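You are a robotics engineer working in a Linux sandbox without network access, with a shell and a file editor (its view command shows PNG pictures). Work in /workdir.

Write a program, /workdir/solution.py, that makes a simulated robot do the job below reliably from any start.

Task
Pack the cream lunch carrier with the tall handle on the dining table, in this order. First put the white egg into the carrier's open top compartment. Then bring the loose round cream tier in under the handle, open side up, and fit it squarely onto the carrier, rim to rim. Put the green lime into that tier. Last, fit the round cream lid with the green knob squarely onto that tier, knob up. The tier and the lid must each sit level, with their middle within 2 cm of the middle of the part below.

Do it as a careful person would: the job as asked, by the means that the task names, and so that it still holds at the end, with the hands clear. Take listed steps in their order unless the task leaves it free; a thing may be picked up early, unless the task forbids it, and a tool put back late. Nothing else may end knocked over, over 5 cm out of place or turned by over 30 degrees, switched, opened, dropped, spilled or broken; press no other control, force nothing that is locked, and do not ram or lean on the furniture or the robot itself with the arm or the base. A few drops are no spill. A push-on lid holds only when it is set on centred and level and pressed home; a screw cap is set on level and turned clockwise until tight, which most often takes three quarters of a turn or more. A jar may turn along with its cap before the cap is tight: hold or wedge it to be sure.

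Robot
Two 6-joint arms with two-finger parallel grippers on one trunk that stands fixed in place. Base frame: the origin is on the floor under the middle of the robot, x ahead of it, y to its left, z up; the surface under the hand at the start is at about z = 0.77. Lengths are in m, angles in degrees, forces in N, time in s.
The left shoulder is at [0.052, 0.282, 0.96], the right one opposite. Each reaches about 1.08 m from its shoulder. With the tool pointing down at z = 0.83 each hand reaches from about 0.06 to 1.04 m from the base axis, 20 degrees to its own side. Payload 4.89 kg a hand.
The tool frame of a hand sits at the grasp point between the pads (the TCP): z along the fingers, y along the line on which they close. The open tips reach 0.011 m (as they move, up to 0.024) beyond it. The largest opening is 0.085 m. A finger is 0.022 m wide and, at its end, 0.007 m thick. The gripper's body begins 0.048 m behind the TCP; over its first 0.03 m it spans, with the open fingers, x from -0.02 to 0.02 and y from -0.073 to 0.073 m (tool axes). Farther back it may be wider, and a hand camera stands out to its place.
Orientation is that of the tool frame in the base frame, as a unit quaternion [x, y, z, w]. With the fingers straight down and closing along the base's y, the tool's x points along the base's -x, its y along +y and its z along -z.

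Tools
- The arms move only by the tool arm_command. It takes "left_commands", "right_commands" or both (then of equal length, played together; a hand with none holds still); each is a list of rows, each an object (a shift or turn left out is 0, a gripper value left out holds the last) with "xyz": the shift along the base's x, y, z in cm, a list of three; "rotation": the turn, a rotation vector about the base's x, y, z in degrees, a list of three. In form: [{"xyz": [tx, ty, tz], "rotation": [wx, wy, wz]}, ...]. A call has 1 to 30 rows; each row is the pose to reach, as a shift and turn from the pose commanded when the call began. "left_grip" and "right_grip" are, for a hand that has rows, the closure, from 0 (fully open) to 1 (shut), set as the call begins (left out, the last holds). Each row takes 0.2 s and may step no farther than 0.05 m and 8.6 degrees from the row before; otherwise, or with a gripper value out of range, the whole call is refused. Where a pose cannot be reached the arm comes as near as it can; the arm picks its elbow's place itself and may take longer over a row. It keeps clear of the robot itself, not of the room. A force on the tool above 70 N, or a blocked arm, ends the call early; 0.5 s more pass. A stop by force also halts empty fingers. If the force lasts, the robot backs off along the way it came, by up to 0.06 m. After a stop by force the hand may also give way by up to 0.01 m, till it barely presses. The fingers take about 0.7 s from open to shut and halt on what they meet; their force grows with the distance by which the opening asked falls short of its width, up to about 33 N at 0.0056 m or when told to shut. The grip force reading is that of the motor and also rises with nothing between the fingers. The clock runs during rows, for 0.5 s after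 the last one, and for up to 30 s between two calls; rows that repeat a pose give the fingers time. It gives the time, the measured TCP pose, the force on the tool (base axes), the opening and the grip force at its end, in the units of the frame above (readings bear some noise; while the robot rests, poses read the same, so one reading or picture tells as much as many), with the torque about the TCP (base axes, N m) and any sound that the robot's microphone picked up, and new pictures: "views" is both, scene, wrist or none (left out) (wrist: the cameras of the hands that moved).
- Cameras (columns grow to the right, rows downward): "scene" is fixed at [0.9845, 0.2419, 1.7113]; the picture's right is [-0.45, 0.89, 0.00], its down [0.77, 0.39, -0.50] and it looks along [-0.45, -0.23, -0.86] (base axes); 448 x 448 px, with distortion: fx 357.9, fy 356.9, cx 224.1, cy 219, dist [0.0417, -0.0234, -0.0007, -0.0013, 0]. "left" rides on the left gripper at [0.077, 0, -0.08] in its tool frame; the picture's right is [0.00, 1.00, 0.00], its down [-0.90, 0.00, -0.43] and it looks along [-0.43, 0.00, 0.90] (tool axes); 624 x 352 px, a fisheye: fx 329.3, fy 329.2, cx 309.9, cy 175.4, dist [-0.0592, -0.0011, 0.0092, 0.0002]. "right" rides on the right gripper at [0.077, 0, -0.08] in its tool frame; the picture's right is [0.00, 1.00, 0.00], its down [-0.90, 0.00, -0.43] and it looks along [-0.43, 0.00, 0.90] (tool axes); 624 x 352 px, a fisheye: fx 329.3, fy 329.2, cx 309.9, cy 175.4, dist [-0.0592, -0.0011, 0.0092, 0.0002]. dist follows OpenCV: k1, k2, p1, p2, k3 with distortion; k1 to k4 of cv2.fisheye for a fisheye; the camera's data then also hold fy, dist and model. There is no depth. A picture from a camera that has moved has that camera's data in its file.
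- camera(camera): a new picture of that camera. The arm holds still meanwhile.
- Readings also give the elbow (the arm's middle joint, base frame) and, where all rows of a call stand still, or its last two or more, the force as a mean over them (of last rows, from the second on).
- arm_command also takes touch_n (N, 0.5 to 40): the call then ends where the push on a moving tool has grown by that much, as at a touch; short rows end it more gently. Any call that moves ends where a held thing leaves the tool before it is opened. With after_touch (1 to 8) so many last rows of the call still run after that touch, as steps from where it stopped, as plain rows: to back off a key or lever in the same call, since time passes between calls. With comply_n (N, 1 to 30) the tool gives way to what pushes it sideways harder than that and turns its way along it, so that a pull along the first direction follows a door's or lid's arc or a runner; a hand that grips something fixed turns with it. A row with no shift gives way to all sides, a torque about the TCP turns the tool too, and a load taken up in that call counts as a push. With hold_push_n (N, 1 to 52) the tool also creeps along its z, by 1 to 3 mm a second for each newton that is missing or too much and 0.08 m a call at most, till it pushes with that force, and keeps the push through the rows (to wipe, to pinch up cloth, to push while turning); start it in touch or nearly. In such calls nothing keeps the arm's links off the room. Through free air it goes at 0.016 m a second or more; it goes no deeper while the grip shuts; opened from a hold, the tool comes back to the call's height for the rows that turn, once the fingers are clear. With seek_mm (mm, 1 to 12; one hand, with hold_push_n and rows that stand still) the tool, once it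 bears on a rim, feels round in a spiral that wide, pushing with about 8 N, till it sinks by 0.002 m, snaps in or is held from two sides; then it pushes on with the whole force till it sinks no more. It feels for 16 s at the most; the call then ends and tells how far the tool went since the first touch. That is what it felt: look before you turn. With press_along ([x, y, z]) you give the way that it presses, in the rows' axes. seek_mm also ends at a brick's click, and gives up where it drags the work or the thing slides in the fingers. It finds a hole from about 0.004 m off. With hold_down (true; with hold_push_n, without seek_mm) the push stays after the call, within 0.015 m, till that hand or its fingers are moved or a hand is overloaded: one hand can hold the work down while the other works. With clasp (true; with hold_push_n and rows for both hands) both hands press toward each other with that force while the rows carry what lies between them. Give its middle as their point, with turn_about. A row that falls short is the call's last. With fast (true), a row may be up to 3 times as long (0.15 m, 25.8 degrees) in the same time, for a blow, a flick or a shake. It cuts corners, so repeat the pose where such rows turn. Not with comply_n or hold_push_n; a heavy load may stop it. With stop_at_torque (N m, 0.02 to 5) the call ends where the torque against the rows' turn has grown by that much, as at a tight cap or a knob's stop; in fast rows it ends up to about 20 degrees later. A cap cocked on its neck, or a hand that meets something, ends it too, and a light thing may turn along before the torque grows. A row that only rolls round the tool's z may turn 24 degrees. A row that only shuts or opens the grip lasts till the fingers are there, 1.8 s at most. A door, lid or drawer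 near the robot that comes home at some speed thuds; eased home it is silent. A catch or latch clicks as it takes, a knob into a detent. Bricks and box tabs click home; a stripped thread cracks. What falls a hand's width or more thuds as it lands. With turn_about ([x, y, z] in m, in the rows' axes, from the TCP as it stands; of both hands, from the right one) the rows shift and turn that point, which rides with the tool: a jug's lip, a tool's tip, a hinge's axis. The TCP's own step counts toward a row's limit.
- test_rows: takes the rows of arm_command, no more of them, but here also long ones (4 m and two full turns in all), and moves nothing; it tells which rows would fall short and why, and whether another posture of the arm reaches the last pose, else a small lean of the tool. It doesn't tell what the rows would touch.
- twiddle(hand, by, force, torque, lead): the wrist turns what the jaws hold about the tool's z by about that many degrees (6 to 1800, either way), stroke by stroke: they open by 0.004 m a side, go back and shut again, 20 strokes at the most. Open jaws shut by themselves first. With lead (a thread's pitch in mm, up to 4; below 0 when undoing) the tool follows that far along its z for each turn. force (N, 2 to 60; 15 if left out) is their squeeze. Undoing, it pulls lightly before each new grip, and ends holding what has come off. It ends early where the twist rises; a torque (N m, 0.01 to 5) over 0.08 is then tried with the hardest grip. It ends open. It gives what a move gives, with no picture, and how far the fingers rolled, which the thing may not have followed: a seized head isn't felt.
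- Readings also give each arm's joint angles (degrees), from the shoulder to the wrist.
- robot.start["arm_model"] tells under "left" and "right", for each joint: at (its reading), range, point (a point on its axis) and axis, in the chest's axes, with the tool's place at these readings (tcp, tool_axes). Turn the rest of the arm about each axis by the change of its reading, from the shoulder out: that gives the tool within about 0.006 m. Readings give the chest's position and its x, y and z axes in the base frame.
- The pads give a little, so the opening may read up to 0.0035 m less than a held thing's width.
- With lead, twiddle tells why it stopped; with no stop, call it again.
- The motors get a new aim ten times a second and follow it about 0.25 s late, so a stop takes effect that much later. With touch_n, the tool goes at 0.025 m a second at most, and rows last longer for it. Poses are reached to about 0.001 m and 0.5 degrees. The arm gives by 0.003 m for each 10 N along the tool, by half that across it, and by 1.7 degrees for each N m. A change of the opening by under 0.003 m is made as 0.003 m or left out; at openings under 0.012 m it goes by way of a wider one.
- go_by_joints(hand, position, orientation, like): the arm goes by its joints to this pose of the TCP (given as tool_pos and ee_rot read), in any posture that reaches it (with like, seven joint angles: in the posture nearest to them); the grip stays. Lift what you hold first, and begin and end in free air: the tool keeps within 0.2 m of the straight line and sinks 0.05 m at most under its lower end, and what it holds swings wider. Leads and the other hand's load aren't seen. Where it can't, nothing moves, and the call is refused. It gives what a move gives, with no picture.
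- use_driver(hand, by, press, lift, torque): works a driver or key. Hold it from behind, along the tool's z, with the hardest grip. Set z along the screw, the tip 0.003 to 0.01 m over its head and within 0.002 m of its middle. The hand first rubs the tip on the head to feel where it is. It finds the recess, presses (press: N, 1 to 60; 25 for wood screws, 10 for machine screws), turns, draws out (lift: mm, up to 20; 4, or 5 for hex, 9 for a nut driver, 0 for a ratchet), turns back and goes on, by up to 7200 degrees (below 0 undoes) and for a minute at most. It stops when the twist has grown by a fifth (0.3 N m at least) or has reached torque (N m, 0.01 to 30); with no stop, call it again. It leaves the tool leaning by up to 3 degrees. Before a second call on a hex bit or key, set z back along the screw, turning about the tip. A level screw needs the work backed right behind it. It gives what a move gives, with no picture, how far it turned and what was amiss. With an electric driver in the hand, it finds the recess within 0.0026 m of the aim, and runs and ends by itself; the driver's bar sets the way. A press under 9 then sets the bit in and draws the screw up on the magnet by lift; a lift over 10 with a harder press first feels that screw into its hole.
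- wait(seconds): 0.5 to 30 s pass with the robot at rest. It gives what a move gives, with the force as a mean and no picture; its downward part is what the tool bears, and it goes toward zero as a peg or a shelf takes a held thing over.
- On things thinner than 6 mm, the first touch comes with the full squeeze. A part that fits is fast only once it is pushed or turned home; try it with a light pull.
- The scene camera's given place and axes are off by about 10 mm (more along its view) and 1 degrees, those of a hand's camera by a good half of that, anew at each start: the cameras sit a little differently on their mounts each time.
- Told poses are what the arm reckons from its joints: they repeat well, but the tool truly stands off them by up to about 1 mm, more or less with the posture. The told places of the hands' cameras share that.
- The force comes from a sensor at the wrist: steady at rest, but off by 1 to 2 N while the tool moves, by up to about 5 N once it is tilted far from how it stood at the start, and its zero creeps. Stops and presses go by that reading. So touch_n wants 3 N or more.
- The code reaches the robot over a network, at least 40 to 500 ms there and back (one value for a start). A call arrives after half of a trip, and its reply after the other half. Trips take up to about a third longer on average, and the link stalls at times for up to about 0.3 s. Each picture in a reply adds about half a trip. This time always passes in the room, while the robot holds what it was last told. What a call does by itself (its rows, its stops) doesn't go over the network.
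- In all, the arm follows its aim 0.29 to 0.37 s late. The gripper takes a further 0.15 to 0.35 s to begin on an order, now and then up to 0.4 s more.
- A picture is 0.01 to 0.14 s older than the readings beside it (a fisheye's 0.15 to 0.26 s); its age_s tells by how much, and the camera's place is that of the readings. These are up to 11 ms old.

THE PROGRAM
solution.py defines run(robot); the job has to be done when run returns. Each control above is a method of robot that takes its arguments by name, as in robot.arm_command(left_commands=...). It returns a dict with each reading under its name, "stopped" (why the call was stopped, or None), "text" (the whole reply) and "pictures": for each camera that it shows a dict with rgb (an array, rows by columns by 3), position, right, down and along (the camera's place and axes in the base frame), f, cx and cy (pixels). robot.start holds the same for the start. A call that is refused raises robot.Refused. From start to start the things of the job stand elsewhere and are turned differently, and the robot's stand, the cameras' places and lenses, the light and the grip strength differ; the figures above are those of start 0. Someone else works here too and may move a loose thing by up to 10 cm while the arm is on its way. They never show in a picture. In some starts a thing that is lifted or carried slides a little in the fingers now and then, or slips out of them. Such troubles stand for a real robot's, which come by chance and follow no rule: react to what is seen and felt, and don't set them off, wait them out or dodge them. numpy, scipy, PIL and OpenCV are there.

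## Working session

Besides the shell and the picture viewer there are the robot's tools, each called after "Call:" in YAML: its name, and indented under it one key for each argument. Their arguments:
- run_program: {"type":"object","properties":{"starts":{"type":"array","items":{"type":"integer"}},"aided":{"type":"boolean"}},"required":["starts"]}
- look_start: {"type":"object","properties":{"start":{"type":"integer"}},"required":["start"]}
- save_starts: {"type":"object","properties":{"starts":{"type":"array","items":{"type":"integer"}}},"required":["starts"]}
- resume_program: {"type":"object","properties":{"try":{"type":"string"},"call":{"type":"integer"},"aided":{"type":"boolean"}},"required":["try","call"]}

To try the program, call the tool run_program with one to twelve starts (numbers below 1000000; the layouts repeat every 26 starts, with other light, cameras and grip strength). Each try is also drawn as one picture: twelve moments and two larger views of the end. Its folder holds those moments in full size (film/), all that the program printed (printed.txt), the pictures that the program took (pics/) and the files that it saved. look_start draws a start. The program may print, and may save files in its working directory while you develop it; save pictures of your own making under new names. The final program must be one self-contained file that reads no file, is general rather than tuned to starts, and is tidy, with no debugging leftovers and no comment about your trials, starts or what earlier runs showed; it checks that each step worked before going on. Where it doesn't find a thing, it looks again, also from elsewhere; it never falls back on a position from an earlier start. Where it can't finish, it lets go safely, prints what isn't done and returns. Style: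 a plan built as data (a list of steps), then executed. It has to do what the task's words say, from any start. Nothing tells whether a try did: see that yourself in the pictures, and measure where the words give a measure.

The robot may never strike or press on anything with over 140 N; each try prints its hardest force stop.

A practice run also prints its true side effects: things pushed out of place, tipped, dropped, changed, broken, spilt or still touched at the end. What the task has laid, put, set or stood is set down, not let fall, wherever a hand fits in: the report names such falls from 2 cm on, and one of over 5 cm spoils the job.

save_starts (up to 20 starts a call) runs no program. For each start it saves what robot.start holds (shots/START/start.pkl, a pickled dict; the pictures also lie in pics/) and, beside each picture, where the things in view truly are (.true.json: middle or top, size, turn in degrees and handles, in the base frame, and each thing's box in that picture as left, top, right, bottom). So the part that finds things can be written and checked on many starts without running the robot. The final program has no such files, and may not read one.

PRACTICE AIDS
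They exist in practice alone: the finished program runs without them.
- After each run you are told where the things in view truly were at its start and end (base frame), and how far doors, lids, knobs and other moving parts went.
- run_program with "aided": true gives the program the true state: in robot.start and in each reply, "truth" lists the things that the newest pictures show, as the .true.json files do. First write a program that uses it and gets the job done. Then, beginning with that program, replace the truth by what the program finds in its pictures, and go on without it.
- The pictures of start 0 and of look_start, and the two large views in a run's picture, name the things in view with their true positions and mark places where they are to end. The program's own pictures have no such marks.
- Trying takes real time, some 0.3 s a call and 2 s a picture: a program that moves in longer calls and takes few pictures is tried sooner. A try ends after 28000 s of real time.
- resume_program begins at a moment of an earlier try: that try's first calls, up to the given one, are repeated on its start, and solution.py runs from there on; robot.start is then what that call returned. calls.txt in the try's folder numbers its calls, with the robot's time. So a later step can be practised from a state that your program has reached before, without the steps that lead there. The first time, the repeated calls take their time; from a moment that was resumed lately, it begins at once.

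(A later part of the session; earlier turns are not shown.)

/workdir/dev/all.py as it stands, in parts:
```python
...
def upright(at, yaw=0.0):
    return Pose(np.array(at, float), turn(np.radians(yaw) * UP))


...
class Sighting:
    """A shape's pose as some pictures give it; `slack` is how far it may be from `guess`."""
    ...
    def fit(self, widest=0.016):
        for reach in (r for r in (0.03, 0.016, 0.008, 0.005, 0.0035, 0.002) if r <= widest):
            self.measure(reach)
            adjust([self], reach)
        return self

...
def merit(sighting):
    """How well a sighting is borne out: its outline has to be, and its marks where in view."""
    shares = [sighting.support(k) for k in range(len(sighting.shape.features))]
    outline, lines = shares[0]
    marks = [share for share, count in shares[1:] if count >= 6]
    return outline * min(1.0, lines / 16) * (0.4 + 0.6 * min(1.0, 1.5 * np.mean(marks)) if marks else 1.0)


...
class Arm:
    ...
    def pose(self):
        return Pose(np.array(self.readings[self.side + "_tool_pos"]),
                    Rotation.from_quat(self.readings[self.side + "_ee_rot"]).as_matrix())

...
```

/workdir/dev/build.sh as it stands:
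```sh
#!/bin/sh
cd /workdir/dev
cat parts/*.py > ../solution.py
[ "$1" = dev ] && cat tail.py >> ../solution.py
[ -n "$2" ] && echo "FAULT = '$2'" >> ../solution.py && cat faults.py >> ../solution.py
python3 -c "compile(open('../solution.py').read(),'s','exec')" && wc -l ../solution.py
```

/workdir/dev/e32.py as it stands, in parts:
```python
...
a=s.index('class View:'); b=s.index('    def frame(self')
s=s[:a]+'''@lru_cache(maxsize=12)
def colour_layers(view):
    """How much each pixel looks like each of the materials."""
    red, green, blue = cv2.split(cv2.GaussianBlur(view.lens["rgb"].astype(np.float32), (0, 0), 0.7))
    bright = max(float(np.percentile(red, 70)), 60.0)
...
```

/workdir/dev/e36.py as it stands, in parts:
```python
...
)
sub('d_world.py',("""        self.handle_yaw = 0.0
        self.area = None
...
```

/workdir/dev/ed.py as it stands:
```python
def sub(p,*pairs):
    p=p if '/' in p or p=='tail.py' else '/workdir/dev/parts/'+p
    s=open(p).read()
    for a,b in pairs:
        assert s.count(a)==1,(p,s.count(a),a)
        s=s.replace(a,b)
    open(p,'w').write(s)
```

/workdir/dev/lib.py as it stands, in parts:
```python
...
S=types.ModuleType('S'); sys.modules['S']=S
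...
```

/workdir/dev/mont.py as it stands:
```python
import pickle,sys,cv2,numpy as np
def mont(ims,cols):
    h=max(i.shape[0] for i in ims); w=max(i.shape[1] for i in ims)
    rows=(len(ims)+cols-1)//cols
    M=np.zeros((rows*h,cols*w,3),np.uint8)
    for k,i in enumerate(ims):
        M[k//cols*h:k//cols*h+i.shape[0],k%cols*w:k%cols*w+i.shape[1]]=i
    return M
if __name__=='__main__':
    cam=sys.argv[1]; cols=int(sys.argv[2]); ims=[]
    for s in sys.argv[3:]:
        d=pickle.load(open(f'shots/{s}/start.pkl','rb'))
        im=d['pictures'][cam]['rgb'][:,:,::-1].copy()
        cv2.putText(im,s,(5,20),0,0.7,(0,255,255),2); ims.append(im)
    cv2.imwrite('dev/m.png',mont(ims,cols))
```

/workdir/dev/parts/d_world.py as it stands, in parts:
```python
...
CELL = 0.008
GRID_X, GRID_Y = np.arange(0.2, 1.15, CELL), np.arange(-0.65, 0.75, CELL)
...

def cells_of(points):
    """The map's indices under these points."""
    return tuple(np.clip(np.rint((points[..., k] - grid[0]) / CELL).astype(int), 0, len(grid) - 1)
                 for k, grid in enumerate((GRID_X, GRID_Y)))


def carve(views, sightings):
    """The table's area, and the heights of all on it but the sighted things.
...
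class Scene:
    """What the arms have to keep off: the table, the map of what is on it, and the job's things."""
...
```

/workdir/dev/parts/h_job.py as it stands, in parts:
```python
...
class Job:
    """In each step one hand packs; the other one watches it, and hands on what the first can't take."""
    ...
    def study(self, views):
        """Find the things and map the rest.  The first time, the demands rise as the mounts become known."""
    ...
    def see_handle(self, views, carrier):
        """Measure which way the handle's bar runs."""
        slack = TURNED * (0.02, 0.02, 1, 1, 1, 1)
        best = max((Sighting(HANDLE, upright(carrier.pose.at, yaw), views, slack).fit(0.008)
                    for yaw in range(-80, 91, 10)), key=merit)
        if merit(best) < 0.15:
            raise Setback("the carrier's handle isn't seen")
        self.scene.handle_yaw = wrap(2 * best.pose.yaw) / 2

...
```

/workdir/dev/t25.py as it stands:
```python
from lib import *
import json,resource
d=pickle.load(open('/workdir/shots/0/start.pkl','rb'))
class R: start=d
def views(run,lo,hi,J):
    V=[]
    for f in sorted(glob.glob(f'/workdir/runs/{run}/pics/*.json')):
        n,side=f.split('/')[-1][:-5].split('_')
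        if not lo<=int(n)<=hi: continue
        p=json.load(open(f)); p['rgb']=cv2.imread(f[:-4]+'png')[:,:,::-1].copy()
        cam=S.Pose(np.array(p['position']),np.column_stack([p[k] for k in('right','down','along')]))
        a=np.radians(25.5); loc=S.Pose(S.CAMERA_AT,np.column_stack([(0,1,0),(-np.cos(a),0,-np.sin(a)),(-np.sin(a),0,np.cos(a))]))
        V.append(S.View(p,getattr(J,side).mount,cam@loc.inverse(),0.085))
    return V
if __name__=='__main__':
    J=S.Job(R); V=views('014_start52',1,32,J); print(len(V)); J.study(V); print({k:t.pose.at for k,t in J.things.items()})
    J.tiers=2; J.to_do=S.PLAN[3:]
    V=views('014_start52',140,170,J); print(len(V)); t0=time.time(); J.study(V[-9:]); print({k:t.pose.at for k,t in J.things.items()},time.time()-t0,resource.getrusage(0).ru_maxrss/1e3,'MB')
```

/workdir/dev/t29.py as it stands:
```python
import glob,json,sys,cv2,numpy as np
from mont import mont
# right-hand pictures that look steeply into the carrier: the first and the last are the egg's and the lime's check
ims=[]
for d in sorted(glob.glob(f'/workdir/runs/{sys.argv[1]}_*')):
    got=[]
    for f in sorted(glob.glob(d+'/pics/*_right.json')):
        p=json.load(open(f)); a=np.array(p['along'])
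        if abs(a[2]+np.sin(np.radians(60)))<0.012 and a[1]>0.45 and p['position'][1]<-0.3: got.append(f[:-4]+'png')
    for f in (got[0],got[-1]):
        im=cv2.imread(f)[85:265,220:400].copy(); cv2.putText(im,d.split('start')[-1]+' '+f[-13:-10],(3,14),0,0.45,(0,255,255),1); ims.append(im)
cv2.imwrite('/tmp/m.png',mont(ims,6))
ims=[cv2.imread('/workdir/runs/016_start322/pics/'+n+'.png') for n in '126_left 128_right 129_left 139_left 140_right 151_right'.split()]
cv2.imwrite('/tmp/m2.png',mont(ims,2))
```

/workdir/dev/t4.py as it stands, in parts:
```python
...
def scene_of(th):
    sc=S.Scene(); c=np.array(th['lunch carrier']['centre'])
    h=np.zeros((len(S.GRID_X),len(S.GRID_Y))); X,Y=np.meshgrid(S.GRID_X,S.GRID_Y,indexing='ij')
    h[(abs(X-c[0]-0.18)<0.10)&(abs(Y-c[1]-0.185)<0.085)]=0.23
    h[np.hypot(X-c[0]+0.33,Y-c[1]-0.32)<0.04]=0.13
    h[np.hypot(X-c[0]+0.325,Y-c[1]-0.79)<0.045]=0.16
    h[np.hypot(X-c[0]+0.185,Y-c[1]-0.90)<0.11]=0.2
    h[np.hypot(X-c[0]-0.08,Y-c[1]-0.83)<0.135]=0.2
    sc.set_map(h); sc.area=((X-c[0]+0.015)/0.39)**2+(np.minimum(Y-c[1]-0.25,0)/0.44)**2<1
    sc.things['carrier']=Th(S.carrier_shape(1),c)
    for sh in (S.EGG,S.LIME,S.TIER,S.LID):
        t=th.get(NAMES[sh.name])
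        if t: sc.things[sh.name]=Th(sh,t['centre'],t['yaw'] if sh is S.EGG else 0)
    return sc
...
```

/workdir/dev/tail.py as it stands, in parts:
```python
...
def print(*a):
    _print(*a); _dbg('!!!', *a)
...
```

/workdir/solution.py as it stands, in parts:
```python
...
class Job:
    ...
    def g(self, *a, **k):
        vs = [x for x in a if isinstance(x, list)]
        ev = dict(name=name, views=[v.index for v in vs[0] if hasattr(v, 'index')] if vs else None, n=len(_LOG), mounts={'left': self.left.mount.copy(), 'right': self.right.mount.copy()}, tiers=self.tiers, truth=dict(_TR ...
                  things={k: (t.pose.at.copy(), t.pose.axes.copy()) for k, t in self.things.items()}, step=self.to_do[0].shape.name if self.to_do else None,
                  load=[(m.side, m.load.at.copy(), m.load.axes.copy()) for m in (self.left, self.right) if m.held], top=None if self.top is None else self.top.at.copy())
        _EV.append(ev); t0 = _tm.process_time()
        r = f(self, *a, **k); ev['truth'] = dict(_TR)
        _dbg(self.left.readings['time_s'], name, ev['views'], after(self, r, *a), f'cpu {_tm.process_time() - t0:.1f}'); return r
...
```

```bash
cd /workdir/dev && sed -i 's/if merit(best) < 0.15:/if merit(best) < 0.4:/' parts/h_job.py && cat > t34.py <<'EOF'
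from t25 import *
out=[]
for d in sorted(glob.glob('/workdir/runs/01[26]_*')):
    b=d.split('/')[-1]; fs=sorted(glob.glob(d+'/pics/*.json')); nums=[int(f.split('/')[-1][:3]) for f in fs if '/000' not in f]
    J=S.Job(R); V=views(b,1,nums[7],J); J.study(V)
    s=S.Sighting(S.HANDLE,S.upright(J.things['carrier'].pose.at,J.scene.handle_yaw),V,S.TURNED*(0.02,0.02,1,1,1,1)).fit(0.008)
    out.append((round(float(S.merit(s)),2),round(float(J.scene.handle_yaw),1)))
print(out)
EOF
python3 t34.py & (for s in 0 3; do python3 dry.py $s > /tmp/dry$s.txt 2>&1; grep -c OK /tmp/dry$s.txt; grep -v "OK [0-9]* [0-9]* \[\]" /tmp/dry$s.txt | cut -c1-200; done); wait
```

```text
26
11 tie[0.42 0.3 ] lid[0.83 0.17] OK 1150 1 ['relay egg by left to [ 0.68 -0.05]']
0
AttributeError: 'NoneType' object has no attribute 'radians'

The above exception was the direct cause of the following exception:

Traceback (most recent call last):
  File "/workdir/dev/dry.py", line 82, in <module>
    if seed: th=shaken(th,np.random.default_rng(seed*100+s),['egg','tier','lime','lid'])
                ~~~~~~^^^^^^^^^^^^^^^^^^^^^^^^^^^^^^^^^^^^^^^^^^^^^^^^^^^^^^^^^^^^^^^^^^
  File "/workdir/dev/dry.py", line 68, in shaken
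    if sc.clearance(np.array([[[p[0],p[1],0.78,me.shape.radius]]]))[0]>0.015 and (ndimage.distance_transform_edt(sc.area)*S.CELL)[S.cells_of(p)]>me.shape.radius:
       ~~~~~~~~~~~~^^^^^^^^^^^^^^^^^^^^^^^^^^^^^^^^^^^^^^^^^^^^^^^^
  File "/workdir/dev/all.py", line 585, in clearance
    x, y, z = np.moveaxis(self.handle.inverse()(points), -1, 0)
                          ^^^^^^^^^^^
  File "/workdir/dev/all.py", line 572, in handle
    return upright(self.things["carrier"].pose.at, self.handle_yaw)
  File "/workdir/dev/all.py", line 100, in upright
    return Pose(np.array(at, float), turn(np.radians(yaw) * UP))
                                          ~~~~~~~~~~^^^^^
TypeError: loop of ufunc does not support argument 0 of type NoneType which has no callable radians method
[(0.88, -1.3), (0.92, -1.2), (0.8, -0.9), (0.83, -0.7), (0.88, -1.2), (0.87, -0.7), (0.84, -0.6), (0.87, -0.6), (0.8, -0.6), (0.87, -0.4), (0.87, -0.3), (0.85, -0.8), (0.85, -0.5), (0.81, -0.8), (0.78, -0.5), (0.88, -0.7), (0.92, -0.6), (0.83, -0.9), (0.9, -0.8), (0.83, -0.9), (0.82, -0.8), (0.73, -2.1), (0.82, -0.9), (0.87, -0.4)]
```

```bash
cd /workdir/dev && ./build.sh && (python3 -m pyflakes ../solution.py 2>&1 | head; awk 'length>120' ../solution.py | wc -l; python3 - <<'EOF'
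import ast,re
src=open('/workdir/solution.py').read(); t=ast.parse(src)
names=set()
for n in ast.walk(t):
    if isinstance(n,(ast.FunctionDef,ast.ClassDef)): names.add(n.name)
for n in t.body:
    if isinstance(n,ast.Assign):
        for x in ast.walk(n.targets[0]):
            if isinstance(x,ast.Name): names.add(x.id)
    if isinstance(n,(ast.Import,ast.ImportFrom)):
        names|={a.asname or a.name for a in n.names}
print('unused:',[n for n in names if len(re.findall(r'\b'+re.escape(n)+r'\b',src))<2])
print(re.findall(r'.*\b(?:open\(|truth|pickle|debug|trial|start \d).*',src))
EOF
); sed -n '/^# -* doing it/,$p' ../solution.py | sed -n '150,200p;290,350p;385,450p'
```

```text
1361 ../solution.py
python3.13: No module named pyflakes
0
unused: ['__call__', 'cells_of', '__matmul__']
[]
                clear[1] = views[1].without((arm.pose @ arm.load)(arm.held.features[0].cloud))
            if self.see_again("carrier", clear, carrier_shape(self.tiers, covered)):
                if apart(self.things["carrier"].pose.at, was) > 0.012:
                    self.see_handle(clear, self.things["carrier"])
                self.top = self.see_top(clear, covered)
                return views
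            self.unseen += 1
        raise Setback("the carrier isn't seen")

    def see_load(self, arm, views):
        """Measure how a tier or lid lies in the fingers, in which it may slide.  Tells whether it is seen."""
        guess = arm.pose @ arm.load
        nudges = np.diag([0.006] * 3 + [0.12] * 3)[:5]
        sags = np.outer((0.0, -0.012, -0.020, -0.028), np.append(UP, np.zeros(3)))
        best = max((Sighting(arm.held, guess.nudged(nudge), views, ANYHOW, guess).fit(0.008)
                    for nudge in (*sags, *nudges, *-nudges)), key=merit)
        if merit(best) < 0.35:
            return False
        arm.load = squared(arm.pose.inverse() @ best.pose)
        return True

    def see_in_carrier(self, step):
        """The thing's pose in or on the carrier, or None if it isn't seen there."""
        self.right.open_wide()
        self.go(self.right, looking_at(self.top.at + (step.rest + 0.02) * UP, self.scene.handle_yaw - 90,
                                       40 if step.stacks else 60, 0.30))
        views = self.watch_carrier(covered=step.stacks)
        seat = upright(self.seat(step).at)
        if step.stacks:
            shifts = product((-0.015, 0, 0.015), self.packer.inward * np.arange(-0.06, 0.02, 0.015), [0])
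            tries = [Sighting(stacked(step.shape), shifted(seat, self.scene.handle.axes @ shift), views, ANYHOW).fit()
                     for shift in shifts]
        else:
            tries = [s for s in spot(step.inside, views, seat.at, 0.03, foot=seat.at[2])
                     if apart(s.pose.at, seat.at) < TIER_BORE - 0.015]
        best = max(tries, key=merit, default=None)
        if best and merit(best) > 0.45:
            return best.pose
        self.unseen += 1
        return None

    # -------------------------------------------------------------- taking and setting down

    def fetch(self, step):
        """Take the thing from the table; if it can't be taken as it has to go in, move it to a better place."""
        thing = self.things[step.shape.name]
        grips = [grip for grip in step.grips
                 if all(differ(thing.pose @ grip.pose, pose, 0.02, 20) for pose in self.failed)]
        for arm, choice in ((self.packer, [grip for grip in grips if grip.packs]),
                            (self.other(self.packer), grips), (self.packer, grips)):
            grip = choose_grip(self.scene, arm, thing, choice)

    def seat(self, step):
        return upright(self.top.at + step.rest * UP, self.scene.handle_yaw + step.side)

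    def home(self, step):
        """The tool's pose with its load in place."""
        return self.seat(step) @ self.packer.load.inverse()

    def line_up(self, step):
        """Bring the load to the carrier's side and measure both there."""
        arm = self.packer
        for _ in range(3):
            self.go(arm, self.along(self.home(step), step.way_in)[0])
            self.feel(arm, step)
            views = self.watch_carrier()
            if step.stacks and not self.see_load(arm, views):
                self.unseen += 1
                raise Setback(f"the {step.shape.name} isn't seen in the hand")
            if step.stacks and not self.well_held(step):
                self.set_down(arm, step)
                raise Setback(f"the {step.shape.name} had slid in the fingers")
            if not differ(self.along(self.home(step), step.way_in)[0], arm.pose, 0.015, 6):
                return
        raise Setback(f"the {step.shape.name} can't be lined up")

    def well_held(self, step):
        """Whether the load hasn't slid far, and the hand, turned to level it, clears the handle going in and out."""
        arm, home = self.packer, self.home(step)
        planned = self.seat(step) @ step.hold
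        if home.at[2] > planned.at[2] + step.sag or differ(home, planned, 0.03, 20):
            return False
        for way, opening in ((step.way_in, arm.opening), ([(0, 0, 0)] + step.way_out, step.open_to)):
            stances = rows_through([arm.stance(pose) for pose in self.along(home, way)], 0.005)
            hand = arm.body(stances, opening)[1][:, PAD_BALLS:len(hand_balls(opening))]
            if self.scene.clearance(hand, "carrier").min() < 0.004:
                return False
        return True

    def place(self, step):
        """Bring the load over the rim, feel the way in under the handle and down, and let go if it is home."""
        arm, home = self.packer, self.home(step)
        way = self.along(home, step.way_in)
        try:
            arm.slide(*way[:2])
            if arm.slide(*way[2:], touch=TOUCH + 1, step=0.005):
                raise Setback(f"the {step.shape.name} met something on the way in")
            touched = arm.slide(shifted(way[-1], (home.at[2] - 0.014 - way[-1].at[2]) * UP), touch=TOUCH, step=0.002)
            self.feel(arm, step)
            if not touched or arm.pose.at[2] > home.at[2] + (0.012 if step.stacks else 0.024):
                raise Setback(f"the {step.shape.name} didn't settle")
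        except Setback as setback:
            arm.command(STILL)
            if arm.holds(step.widths):
                self.back_out(way)
                raise
            print(f"The {step.shape.name} slipped over the carrier: {setback}.")
        self.let_go(step)

    def back_out(self, way):
        arm = self.packer
        inward = arm.inward * self.scene.handle.axes[:, 1]
    # -------------------------------------------------------------- the steps

    def advance(self, step, afresh):
        """Do what the thing's state calls for; tells whether it is then seen in its place.

        To begin afresh is to stand the thing on the table and to survey that anew.
        """
        name = step.shape.name
        for arm in (self.left, self.right):
            if arm.held:
                arm.command(STILL)
                with suppress(Setback):
                    self.feel(arm, step)
            if arm.held and (afresh or arm is not self.packer):
                self.set_down(arm, step)
        if afresh or not (self.packer.held or name in self.things):
            self.survey()
            if name not in self.things:
                return self.check(step)
        if not self.packer.held:
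            self.fetch(step)
        if not self.packer.held:
            return False
        self.line_up(step)
        self.place(step)
        return self.check(step)

    def carry_out(self, step):
        """Work at a step until it is done or the attempts are used up; tells whether it is done."""
        self.packer = self.left if step.hand == "left" else self.right
        self.unseen, self.failed = 0, []
        for attempt in range(ATTEMPTS):
            try:
                if self.advance(step, afresh=attempt > 0 and attempt % AFRESH_AFTER == 0):
                    self.to_do.remove(step)
                    if step.shape is TIER:
                        self.tiers, self.top = self.tiers + 1, self.seat(step)
                    return True
            except Setback as setback:
                print(f"Trying again to {step.words}: {setback}.")
        return False

    def finish(self):
        """Leave the hands empty and clear of everything, and tell what isn't done."""
        for arm in (self.left, self.right):
            with suppress(Setback):
                if arm.held:
                    self.set_down(arm, self.to_do[0])
            with suppress(Setback):
                self.park(arm)
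        for step in self.to_do:
            print(f"Not done: {step.words}.")


def run(robot):
    job = Job(robot)
    try:
        for step in PLAN:
            if not job.carry_out(step):
                break
    finally:
        job.finish()
```

```bash
cd /workdir/dev && python3 - <<'EOF'
from ed import sub
sub('d_world.py',('''def cells_of(points):
    """The map's indices under these points."""
    return tuple(np.clip(np.rint((points[..., k] - grid[0]) / CELL).astype(int), 0, len(grid) - 1)
                 for k, grid in enumerate((GRID_X, GRID_Y)))


''',''))
open('lib.py','a').write('''S.cells_of=lambda points: tuple(np.clip(np.rint((points[..., k] - g[0]) / S.CELL).astype(int), 0, len(g) - 1) for k, g in enumerate((S.GRID_X, S.GRID_Y)))
''')
s=open('t4.py').read(); assert 'S.Scene()' in s
open('t4.py','w').write(s.replace('S.Scene()','S.Scene(); sc.handle_yaw=0.0'))
EOF
grep -n "S.Scene()" t4.py | cut -c1-120; for s in 3 4; do python3 dry.py $s > /tmp/dry$s.txt 2>&1 & done; wait; for s in 3 4; do grep -c OK /tmp/dry$s.txt; grep -v "OK [0-9]* [0-9]* \[\]" /tmp/dry$s.txt | cut -c1-260; done; ./build.sh && cp ../solution.py v3_clean.py && md5sum ../solution.py
```

```text
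12:    sc=S.Scene(); sc.handle_yaw=0.0; c=np.array(th['lunch carrier']['centre'])
26
26
13 tie[0.64 0.38] lid[0.87 0.32] OK 1108 2 ['relay tier by left to [0.64 0.31]']
1355 ../solution.py
3e419b51e07a2671bae8d58e476c7321  ../solution.py
```

Call:
run_program:
  starts: [350,351,352,353,354,355,356,357,358,359,360,361]

```text
start 350: the program ran to its end; ended at 368 s after 147 calls; force stops 0; side effects: none; picture: runs/018_start350/film.png
truly, at the start (base frame, m): duck egg middle [0.709, -0.015, 0.79], turned -132.0 degrees; lunch carrier tier top [0.76, -0.27, 0.829], turned 180.0 degrees; lunch carrier tier middle [0.572, 0.177, 0.799], turned 176.0 degrees; lunch carrier tier middle [0.76, -0.27, 0.848], turned 180.0 degrees; lime middle [0.421, -0.131, 0.789], turned -81.0 degrees; lunch carrier tier top [0.572, 0.177, 0.78], turned 176.0 degrees; lunch carrier lid middle [0.822, 0.269, 0.792], turned 138.0 degrees; peanuts jar lid middle [0.43, 0.05, 0.854], turned 180.0 degrees; lunch carrier middle [0.76, -0.27, 0.903], turned 180.0 degrees; peanuts jar middle [0.43, 0.05, 0.814], turned 180.0 degrees; ice flask lid middle [0.925, -0.08, 0.943], turned 180.0 degrees; ice flask middle [0.925, -0.085, 0.845], turned 180.0 degrees; toothpick pot lid middle [0.435, 0.52, 0.857], turned 180.0 degrees
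truly, at the end (base frame, m): lunch carrier tier middle [0.76, -0.27, 0.902], turned 144.0 degrees; lunch carrier tier middle [0.76, -0.27, 0.848], turned 180.0 degrees; lunch carrier lid middle [0.76, -0.27, 0.949], turned 35.0 degrees; toothpick pot lid middle [0.435, 0.52, 0.857], turned 180.0 degrees; toothpick pot middle [0.435, 0.52, 0.808], turned 180.0 degrees
Trying again to fit the lid onto that tier: stopped in row 7 (left hand): the held thing left the tool.

start 351: the program ran to its end; ended at 317 s after 117 calls; force stops 0; side effects: none; picture: runs/018_start351/film.png
truly, at the start (base frame, m): duck egg middle [0.666, 0.036, 0.79], turned -6.0 degrees; lunch carrier tier top [0.71, -0.22, 0.829], turned 180.0 degrees; lunch carrier tier middle [0.551, 0.328, 0.799], turned -63.0 degrees; lunch carrier tier middle [0.71, -0.22, 0.848], turned 180.0 degrees; lime middle [0.691, -0.045, 0.789], turned -152.0 degrees; lunch carrier tier top [0.551, 0.328, 0.78], turned -63.0 degrees; lunch carrier lid middle [0.802, 0.241, 0.792], turned 5.0 degrees; peanuts jar lid middle [0.38, 0.1, 0.854], turned 180.0 degrees; lunch carrier middle [0.71, -0.22, 0.903], turned 180.0 degrees; peanuts jar middle [0.38, 0.1, 0.814], turned 180.0 degrees; ice flask lid middle [0.875, -0.03, 0.943], turned 180.0 degrees
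truly, at the end (base frame, m): lunch carrier tier middle [0.709, -0.219, 0.902], turned -73.0 degrees; lunch carrier tier middle [0.71, -0.22, 0.848], turned 180.0 degrees; lunch carrier lid middle [0.709, -0.219, 0.949], turned -80.0 degrees; toothpick pot middle [0.385, 0.57, 0.808], turned 180.0 degrees

start 352: the program ran to its end; ended at 289 s after 115 calls; force stops 0; side effects: none; picture: runs/018_start352/film.png
truly, at the start (base frame, m): duck egg middle [0.58, 0.127, 0.79], turned 136.0 degrees; lunch carrier tier top [0.71, -0.22, 0.829], turned -180.0 degrees; lunch carrier tier middle [0.388, 0.408, 0.799], turned 123.0 degrees; lunch carrier tier middle [0.71, -0.22, 0.848], turned -180.0 degrees; lime middle [0.402, -0.109, 0.789], turned 112.0 degrees; lunch carrier tier top [0.388, 0.408, 0.78], turned 123.0 degrees; lunch carrier lid middle [0.744, 0.341, 0.792], turned 179.0 degrees; knotted rice cake bag middle [0.79, 0.59, 0.826], turned -160.0 degrees; lunch carrier middle [0.71, -0.22, 0.903], turned 180.0 degrees; peanuts jar lid middle [0.38, 0.1, 0.854], turned 180.0 degrees; ice flask lid middle [0.875, -0.03, 0.943], turned -180.0 degrees; toothpick pot lid middle [0.385, 0.57, 0.857], turned -180.0 degrees; knotted prawn cracker bag middle [0.525, 0.68, 0.812], turned -160.0 degrees; peanuts jar middle [0.38, 0.1, 0.814], turned -180.0 degrees; bunch of silk roses middle [0.7, 0.85, 0.928], turned -180.0 degrees; toothpick pot middle [0.385, 0.57, 0.808], turned -180.0 degrees
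truly, at the end (base frame, m): lunch carrier tier middle [0.71, -0.219, 0.902], turned 102.0 degrees; lunch carrier tier middle [0.71, -0.22, 0.848], turned -180.0 degrees; lunch carrier lid middle [0.709, -0.219, 0.949], turned 84.0 degrees; toothpick pot lid middle [0.385, 0.57, 0.857], turned -180.0 degrees; toothpick pot middle [0.385, 0.57, 0.808], turned -180.0 degrees

start 353: the program ran to its end; ended at 394 s after 147 calls; force stops 0; side effects: none; picture: runs/018_start353/film.png
truly, at the start (base frame, m): duck egg middle [0.702, 0.03, 0.79], turned -180.0 degrees; lunch carrier tier top [0.71, -0.27, 0.829], turned 180.0 degrees; lunch carrier tier middle [0.422, 0.217, 0.799], turned 47.0 degrees; lunch carrier tier middle [0.71, -0.27, 0.848], turned 180.0 degrees; lime middle [0.479, -0.16, 0.789], turned -7.0 degrees; lunch carrier tier top [0.422, 0.217, 0.78], turned 47.0 degrees; lunch carrier lid middle [0.781, 0.267, 0.792], turned -8.0 degrees; peanuts jar lid middle [0.38, 0.05, 0.854], turned 180.0 degrees; lunch carrier middle [0.71, -0.27, 0.903], turned 180.0 degrees; peanuts jar middle [0.38, 0.05, 0.814], turned 180.0 degrees; ice flask lid middle [0.875, -0.08, 0.943], turned 180.0 degrees
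truly, at the end (base frame, m): lunch carrier tier middle [0.709, -0.27, 0.902], turned -9.0 degrees; lunch carrier tier middle [0.71, -0.27, 0.848], turned 180.0 degrees; lunch carrier lid middle [0.709, -0.27, 0.949], turned -94.0 degrees; toothpick pot middle [0.385, 0.52, 0.808], turned 180.0 degrees; knotted prawn cracker bag middle [0.525, 0.63, 0.812], turned -160.0 degrees
Trying again to fit the lid onto that tier: stopped in row 6 (left hand): the held thing left the tool.

start 354: the program ran to its end; ended at 305 s after 116 calls; force stops 0; side effects: none; picture: runs/018_start354/film.png
truly, at the start (base frame, m): duck egg middle [0.615, -0.121, 0.79], turned 119.0 degrees; lunch carrier tier top [0.71, -0.27, 0.829], turned 180.0 degrees; lunch carrier tier middle [0.416, 0.278, 0.799], turned -78.0 degrees; lunch carrier tier middle [0.71, -0.27, 0.848], turned 180.0 degrees; lime middle [0.373, -0.14, 0.789], turned -70.0 degrees; lunch carrier tier top [0.416, 0.278, 0.78], turned -78.0 degrees; lunch carrier lid middle [0.683, 0.123, 0.792], turned -97.0 degrees; peanuts jar lid middle [0.38, 0.05, 0.854], turned 180.0 degrees; peanuts jar middle [0.38, 0.05, 0.814], turned 180.0 degrees; lunch carrier middle [0.71, -0.27, 0.903], turned 180.0 degrees; ice flask lid middle [0.875, -0.08, 0.943], turned 180.0 degrees
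truly, at the end (base frame, m): lunch carrier tier middle [0.71, -0.27, 0.902], turned -123.0 degrees; lunch carrier tier middle [0.71, -0.27, 0.848], turned 180.0 degrees; lunch carrier lid middle [0.709, -0.27, 0.949], turned -168.0 degrees; toothpick pot middle [0.385, 0.52, 0.808], turned 180.0 degrees; knotted prawn cracker bag middle [0.525, 0.63, 0.812], turned -160.0 degrees

start 355: the program ran to its end; ended at 295 s after 115 calls; force stops 0; side effects: none; picture: runs/018_start355/film.png
truly, at the start (base frame, m): duck egg middle [0.539, 0.242, 0.79], turned 162.0 degrees; lunch carrier tier top [0.71, -0.22, 0.829], turned 180.0 degrees; lunch carrier tier middle [0.371, 0.303, 0.799], turned -28.0 degrees; lunch carrier tier middle [0.71, -0.22, 0.848], turned 180.0 degrees; lime middle [0.534, -0.229, 0.789], turned -119.0 degrees; lunch carrier tier top [0.371, 0.303, 0.78], turned -28.0 degrees; lunch carrier lid middle [0.732, 0.252, 0.792], turned 16.0 degrees; lunch carrier middle [0.71, -0.22, 0.903], turned 180.0 degrees; ice flask lid middle [0.875, -0.03, 0.943], turned 180.0 degrees; toothpick pot lid middle [0.385, 0.57, 0.857], turned 180.0 degrees; knotted rice cake bag middle [0.79, 0.59, 0.826], turned -160.0 degrees; knotted prawn cracker bag middle [0.525, 0.68, 0.812], turned -160.0 degrees; toothpick pot middle [0.385, 0.57, 0.808], turned 180.0 degrees
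truly, at the end (base frame, m): lunch carrier tier middle [0.709, -0.219, 0.902], turned -73.0 degrees; lunch carrier tier middle [0.71, -0.22, 0.848], turned 180.0 degrees; lunch carrier lid middle [0.708, -0.219, 0.949], turned -70.0 degrees; toothpick pot lid middle [0.385, 0.57, 0.857], turned 180.0 degrees; toothpick pot middle [0.385, 0.57, 0.808], turned 180.0 degrees

start 356: the program ran to its end; ended at 304 s after 131 calls; force stops 0; side effects: none; picture: runs/018_start356/film.png
truly, at the start (base frame, m): duck egg middle [0.647, -0.114, 0.79], turned -153.0 degrees; lunch carrier tier top [0.71, -0.27, 0.829], turned 180.0 degrees; lunch carrier tier middle [0.472, 0.341, 0.799], turned -125.0 degrees; lunch carrier tier middle [0.71, -0.27, 0.848], turned 180.0 degrees; lime middle [0.486, -0.071, 0.789], turned -2.0 degrees; lunch carrier tier top [0.472, 0.341, 0.78], turned -125.0 degrees; lunch carrier lid middle [0.79, 0.125, 0.792], turned 152.0 degrees; lunch carrier middle [0.71, -0.27, 0.903], turned 180.0 degrees; peanuts jar lid middle [0.38, 0.05, 0.854], turned 180.0 degrees; peanuts jar middle [0.38, 0.05, 0.814], turned 180.0 degrees; ice flask lid middle [0.875, -0.08, 0.943], turned 180.0 degrees
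truly, at the end (base frame, m): lunch carrier tier middle [0.71, -0.27, 0.902], turned 180.0 degrees; lunch carrier tier middle [0.71, -0.27, 0.848], turned 180.0 degrees; lunch carrier lid middle [0.71, -0.27, 0.949], turned 68.0 degrees; toothpick pot lid middle [0.385, 0.52, 0.857], turned 180.0 degrees; toothpick pot middle [0.385, 0.52, 0.808], turned 180.0 degrees; knotted prawn cracker bag middle [0.525, 0.63, 0.812], turned -160.0 degrees
Trying again to fit the lid onto that tier: the lid had slid in the fingers.

start 357: the program ran to its end; ended at 290 s after 118 calls; force stops 0; side effects: none; picture: runs/018_start357/film.png
truly, at the start (base frame, m): duck egg middle [0.578, -0.052, 0.79], turned -174.0 degrees; lunch carrier tier top [0.71, -0.27, 0.829], turned 180.0 degrees; lunch carrier tier middle [0.423, 0.186, 0.799], turned -94.0 degrees; lunch carrier tier middle [0.71, -0.27, 0.848], turned 180.0 degrees; lime middle [0.652, -0.151, 0.789], turned -16.0 degrees; lunch carrier tier top [0.423, 0.186, 0.78], turned -94.0 degrees; lunch carrier lid middle [0.687, 0.18, 0.792], turned 30.0 degrees; peanuts jar lid middle [0.38, 0.05, 0.854], turned 180.0 degrees; lunch carrier middle [0.71, -0.27, 0.903], turned 180.0 degrees; peanuts jar middle [0.38, 0.05, 0.814], turned 180.0 degrees
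truly, at the end (base frame, m): lunch carrier tier middle [0.709, -0.269, 0.902], turned 180.0 degrees; lunch carrier tier middle [0.71, -0.27, 0.848], turned 180.0 degrees; lunch carrier lid middle [0.709, -0.269, 0.949], turned -56.0 degrees; toothpick pot middle [0.385, 0.52, 0.808], turned 180.0 degrees; knotted prawn cracker bag middle [0.525, 0.63, 0.812], turned -160.0 degrees

start 358: the program ran to its end; ended at 320 s after 114 calls; force stops 0; side effects: none; picture: runs/018_start358/film.png
truly, at the start (base frame, m): duck egg middle [0.484, 0.029, 0.79], turned -136.0 degrees; lunch carrier tier top [0.71, -0.22, 0.829], turned 180.0 degrees; lunch carrier tier middle [0.529, 0.292, 0.799], turned -52.0 degrees; lunch carrier tier middle [0.71, -0.22, 0.848], turned 180.0 degrees; lime middle [0.46, -0.249, 0.789], turned -2.0 degrees; lunch carrier tier top [0.529, 0.292, 0.78], turned -52.0 degrees; lunch carrier lid middle [0.81, 0.255, 0.792], turned 85.0 degrees; lunch carrier middle [0.71, -0.22, 0.903], turned 180.0 degrees; peanuts jar lid middle [0.38, 0.1, 0.854], turned 180.0 degrees; peanuts jar middle [0.38, 0.1, 0.814], turned 180.0 degrees; ice flask lid middle [0.875, -0.03, 0.943], turned 180.0 degrees; ice flask middle [0.875, -0.035, 0.845], turned 180.0 degrees
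truly, at the end (base frame, m): lunch carrier tier middle [0.709, -0.22, 0.902], turned -105.0 degrees; lunch carrier tier middle [0.71, -0.22, 0.848], turned 180.0 degrees; lunch carrier lid middle [0.709, -0.221, 0.949], turned 0.0 degrees; toothpick pot lid middle [0.385, 0.57, 0.857], turned 180.0 degrees; toothpick pot middle [0.385, 0.57, 0.808], turned 180.0 degrees

start 359: the program ran to its end; ended at 292 s after 116 calls; force stops 0; side effects: none; picture: runs/018_start359/film.png
truly, at the start (base frame, m): duck egg middle [0.737, 0.078, 0.79], turned -129.0 degrees; lunch carrier tier top [0.76, -0.27, 0.829], turned 180.0 degrees; lunch carrier tier middle [0.547, 0.379, 0.799], turned 167.0 degrees; lunch carrier tier middle [0.76, -0.27, 0.848], turned 180.0 degrees; lime middle [0.683, -0.08, 0.789], turned -99.0 degrees; lunch carrier tier top [0.547, 0.379, 0.78], turned 167.0 degrees; lunch carrier lid middle [0.88, 0.247, 0.792], turned 66.0 degrees; peanuts jar lid middle [0.43, 0.05, 0.854], turned 180.0 degrees; toothpick pot lid middle [0.435, 0.52, 0.857], turned 180.0 degrees; peanuts jar middle [0.43, 0.05, 0.814], turned 180.0 degrees; toothpick pot middle [0.435, 0.52, 0.808], turned 180.0 degrees; lunch carrier middle [0.76, -0.27, 0.903], turned 180.0 degrees; knotted prawn cracker bag middle [0.575, 0.63, 0.812], turned -160.0 degrees; ice flask lid middle [0.925, -0.08, 0.943], turned 180.0 degrees; knotted rice cake bag middle [0.84, 0.54, 0.826], turned -160.0 degrees; ice flask middle [0.925, -0.085, 0.845], turned 180.0 degrees
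truly, at the end (base frame, m): lunch carrier tier middle [0.759, -0.27, 0.902], turned -164.0 degrees; lunch carrier tier middle [0.76, -0.27, 0.848], turned 180.0 degrees; lunch carrier lid middle [0.759, -0.27, 0.949], turned -20.0 degrees; toothpick pot lid middle [0.435, 0.52, 0.857], turned 180.0 degrees; toothpick pot middle [0.435, 0.52, 0.808], turned 180.0 degrees

start 360: the program ran to its end; ended at 290 s after 114 calls; force stops 0; side effects: none; picture: runs/018_start360/film.png
truly, at the start (base frame, m): duck egg middle [0.699, -0.128, 0.79], turned 2.0 degrees; lunch carrier tier top [0.71, -0.27, 0.829], turned 180.0 degrees; lunch carrier tier middle [0.366, 0.348, 0.799], turned 24.0 degrees; lunch carrier tier middle [0.71, -0.27, 0.848], turned 180.0 degrees; lime middle [0.548, -0.331, 0.789], turned 66.0 degrees; lunch carrier tier top [0.366, 0.348, 0.78], turned 24.0 degrees; lunch carrier lid middle [0.64, 0.018, 0.792], turned -30.0 degrees; lunch carrier middle [0.71, -0.27, 0.903], turned 180.0 degrees; peanuts jar lid middle [0.38, 0.05, 0.854], turned 180.0 degrees; ice flask lid middle [0.875, -0.08, 0.943], turned 180.0 degrees; peanuts jar middle [0.38, 0.05, 0.814], turned 180.0 degrees; toothpick pot lid middle [0.385, 0.52, 0.857], turned 180.0 degrees; ice flask middle [0.875, -0.085, 0.845], turned 180.0 degrees; toothpick pot middle [0.385, 0.52, 0.808], turned 180.0 degrees
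truly, at the end (base frame, m): lunch carrier tier middle [0.71, -0.269, 0.902], turned -37.0 degrees; lunch carrier tier middle [0.71, -0.27, 0.848], turned 180.0 degrees; lunch carrier lid middle [0.71, -0.269, 0.949], turned -70.0 degrees; toothpick pot lid middle [0.385, 0.52, 0.857], turned 180.0 degrees; toothpick pot middle [0.385, 0.52, 0.808], turned 180.0 degrees; knotted prawn cracker bag middle [0.525, 0.63, 0.812], turned -160.0 degrees

start 361: the program ran to its end; ended at 286 s after 115 calls; force stops 0; side effects: none; picture: runs/018_start361/film.png
truly, at the start (base frame, m): duck egg middle [0.66, -0.107, 0.79], turned -169.0 degrees; lunch carrier tier top [0.71, -0.27, 0.829], turned 180.0 degrees; lunch carrier tier middle [0.471, 0.387, 0.799], turned 96.0 degrees; lunch carrier tier middle [0.71, -0.27, 0.848], turned 180.0 degrees; lime middle [0.562, -0.221, 0.789], turned -90.0 degrees; lunch carrier tier top [0.471, 0.387, 0.78], turned 96.0 degrees; lunch carrier lid middle [0.773, 0.133, 0.792], turned -46.0 degrees; lunch carrier middle [0.71, -0.27, 0.903], turned 180.0 degrees; toothpick pot lid middle [0.385, 0.52, 0.857], turned 180.0 degrees; peanuts jar lid middle [0.38, 0.05, 0.854], turned 180.0 degrees; toothpick pot middle [0.385, 0.52, 0.808], turned 180.0 degrees; peanuts jar middle [0.38, 0.05, 0.814], turned 180.0 degrees; knotted rice cake bag middle [0.79, 0.54, 0.826], turned -160.0 degrees; ice flask lid middle [0.875, -0.08, 0.943], turned 180.0 degrees; knotted prawn cracker bag middle [0.525, 0.63, 0.812], turned -160.0 degrees
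truly, at the end (base frame, m): lunch carrier tier middle [0.71, -0.27, 0.902], turned 71.0 degrees; lunch carrier tier middle [0.71, -0.27, 0.848], turned 180.0 degrees; lunch carrier lid middle [0.709, -0.269, 0.949], turned -132.0 degrees; toothpick pot lid middle [0.385, 0.52, 0.857], turned 180.0 degrees; toothpick pot middle [0.385, 0.52, 0.808], turned 180.0 degrees; knotted prawn cracker bag middle [0.525, 0.63, 0.812], turned -160.0 degrees
```

```bash
cd /workdir/dev && sed -i '/^ims=\[cv2.imread/,$d' t29.py && python3 t29.py 018 && for s in 350 353; do ls ../runs/018_start$s/pics | grep png | tail -20 | tr '\n' ' '; echo; done
```

```text
106_left.png 107_right.png 116_left.png 117_right.png 122_left.png 133_left.png 135_left.png 137_left.png 141_left.png 144_right.png 147_right.png 149_right.png 151_right.png 153_right.png 159_left.png 164_left.png 166_right.png 167_left.png 177_left.png 178_right.png 
106_left.png 107_right.png 117_left.png 118_right.png 122_left.png 133_left.png 135_left.png 137_left.png 141_left.png 144_right.png 146_right.png 149_right.png 151_right.png 153_right.png 159_left.png 163_left.png 166_right.png 167_left.png 177_left.png 178_right.png 
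```

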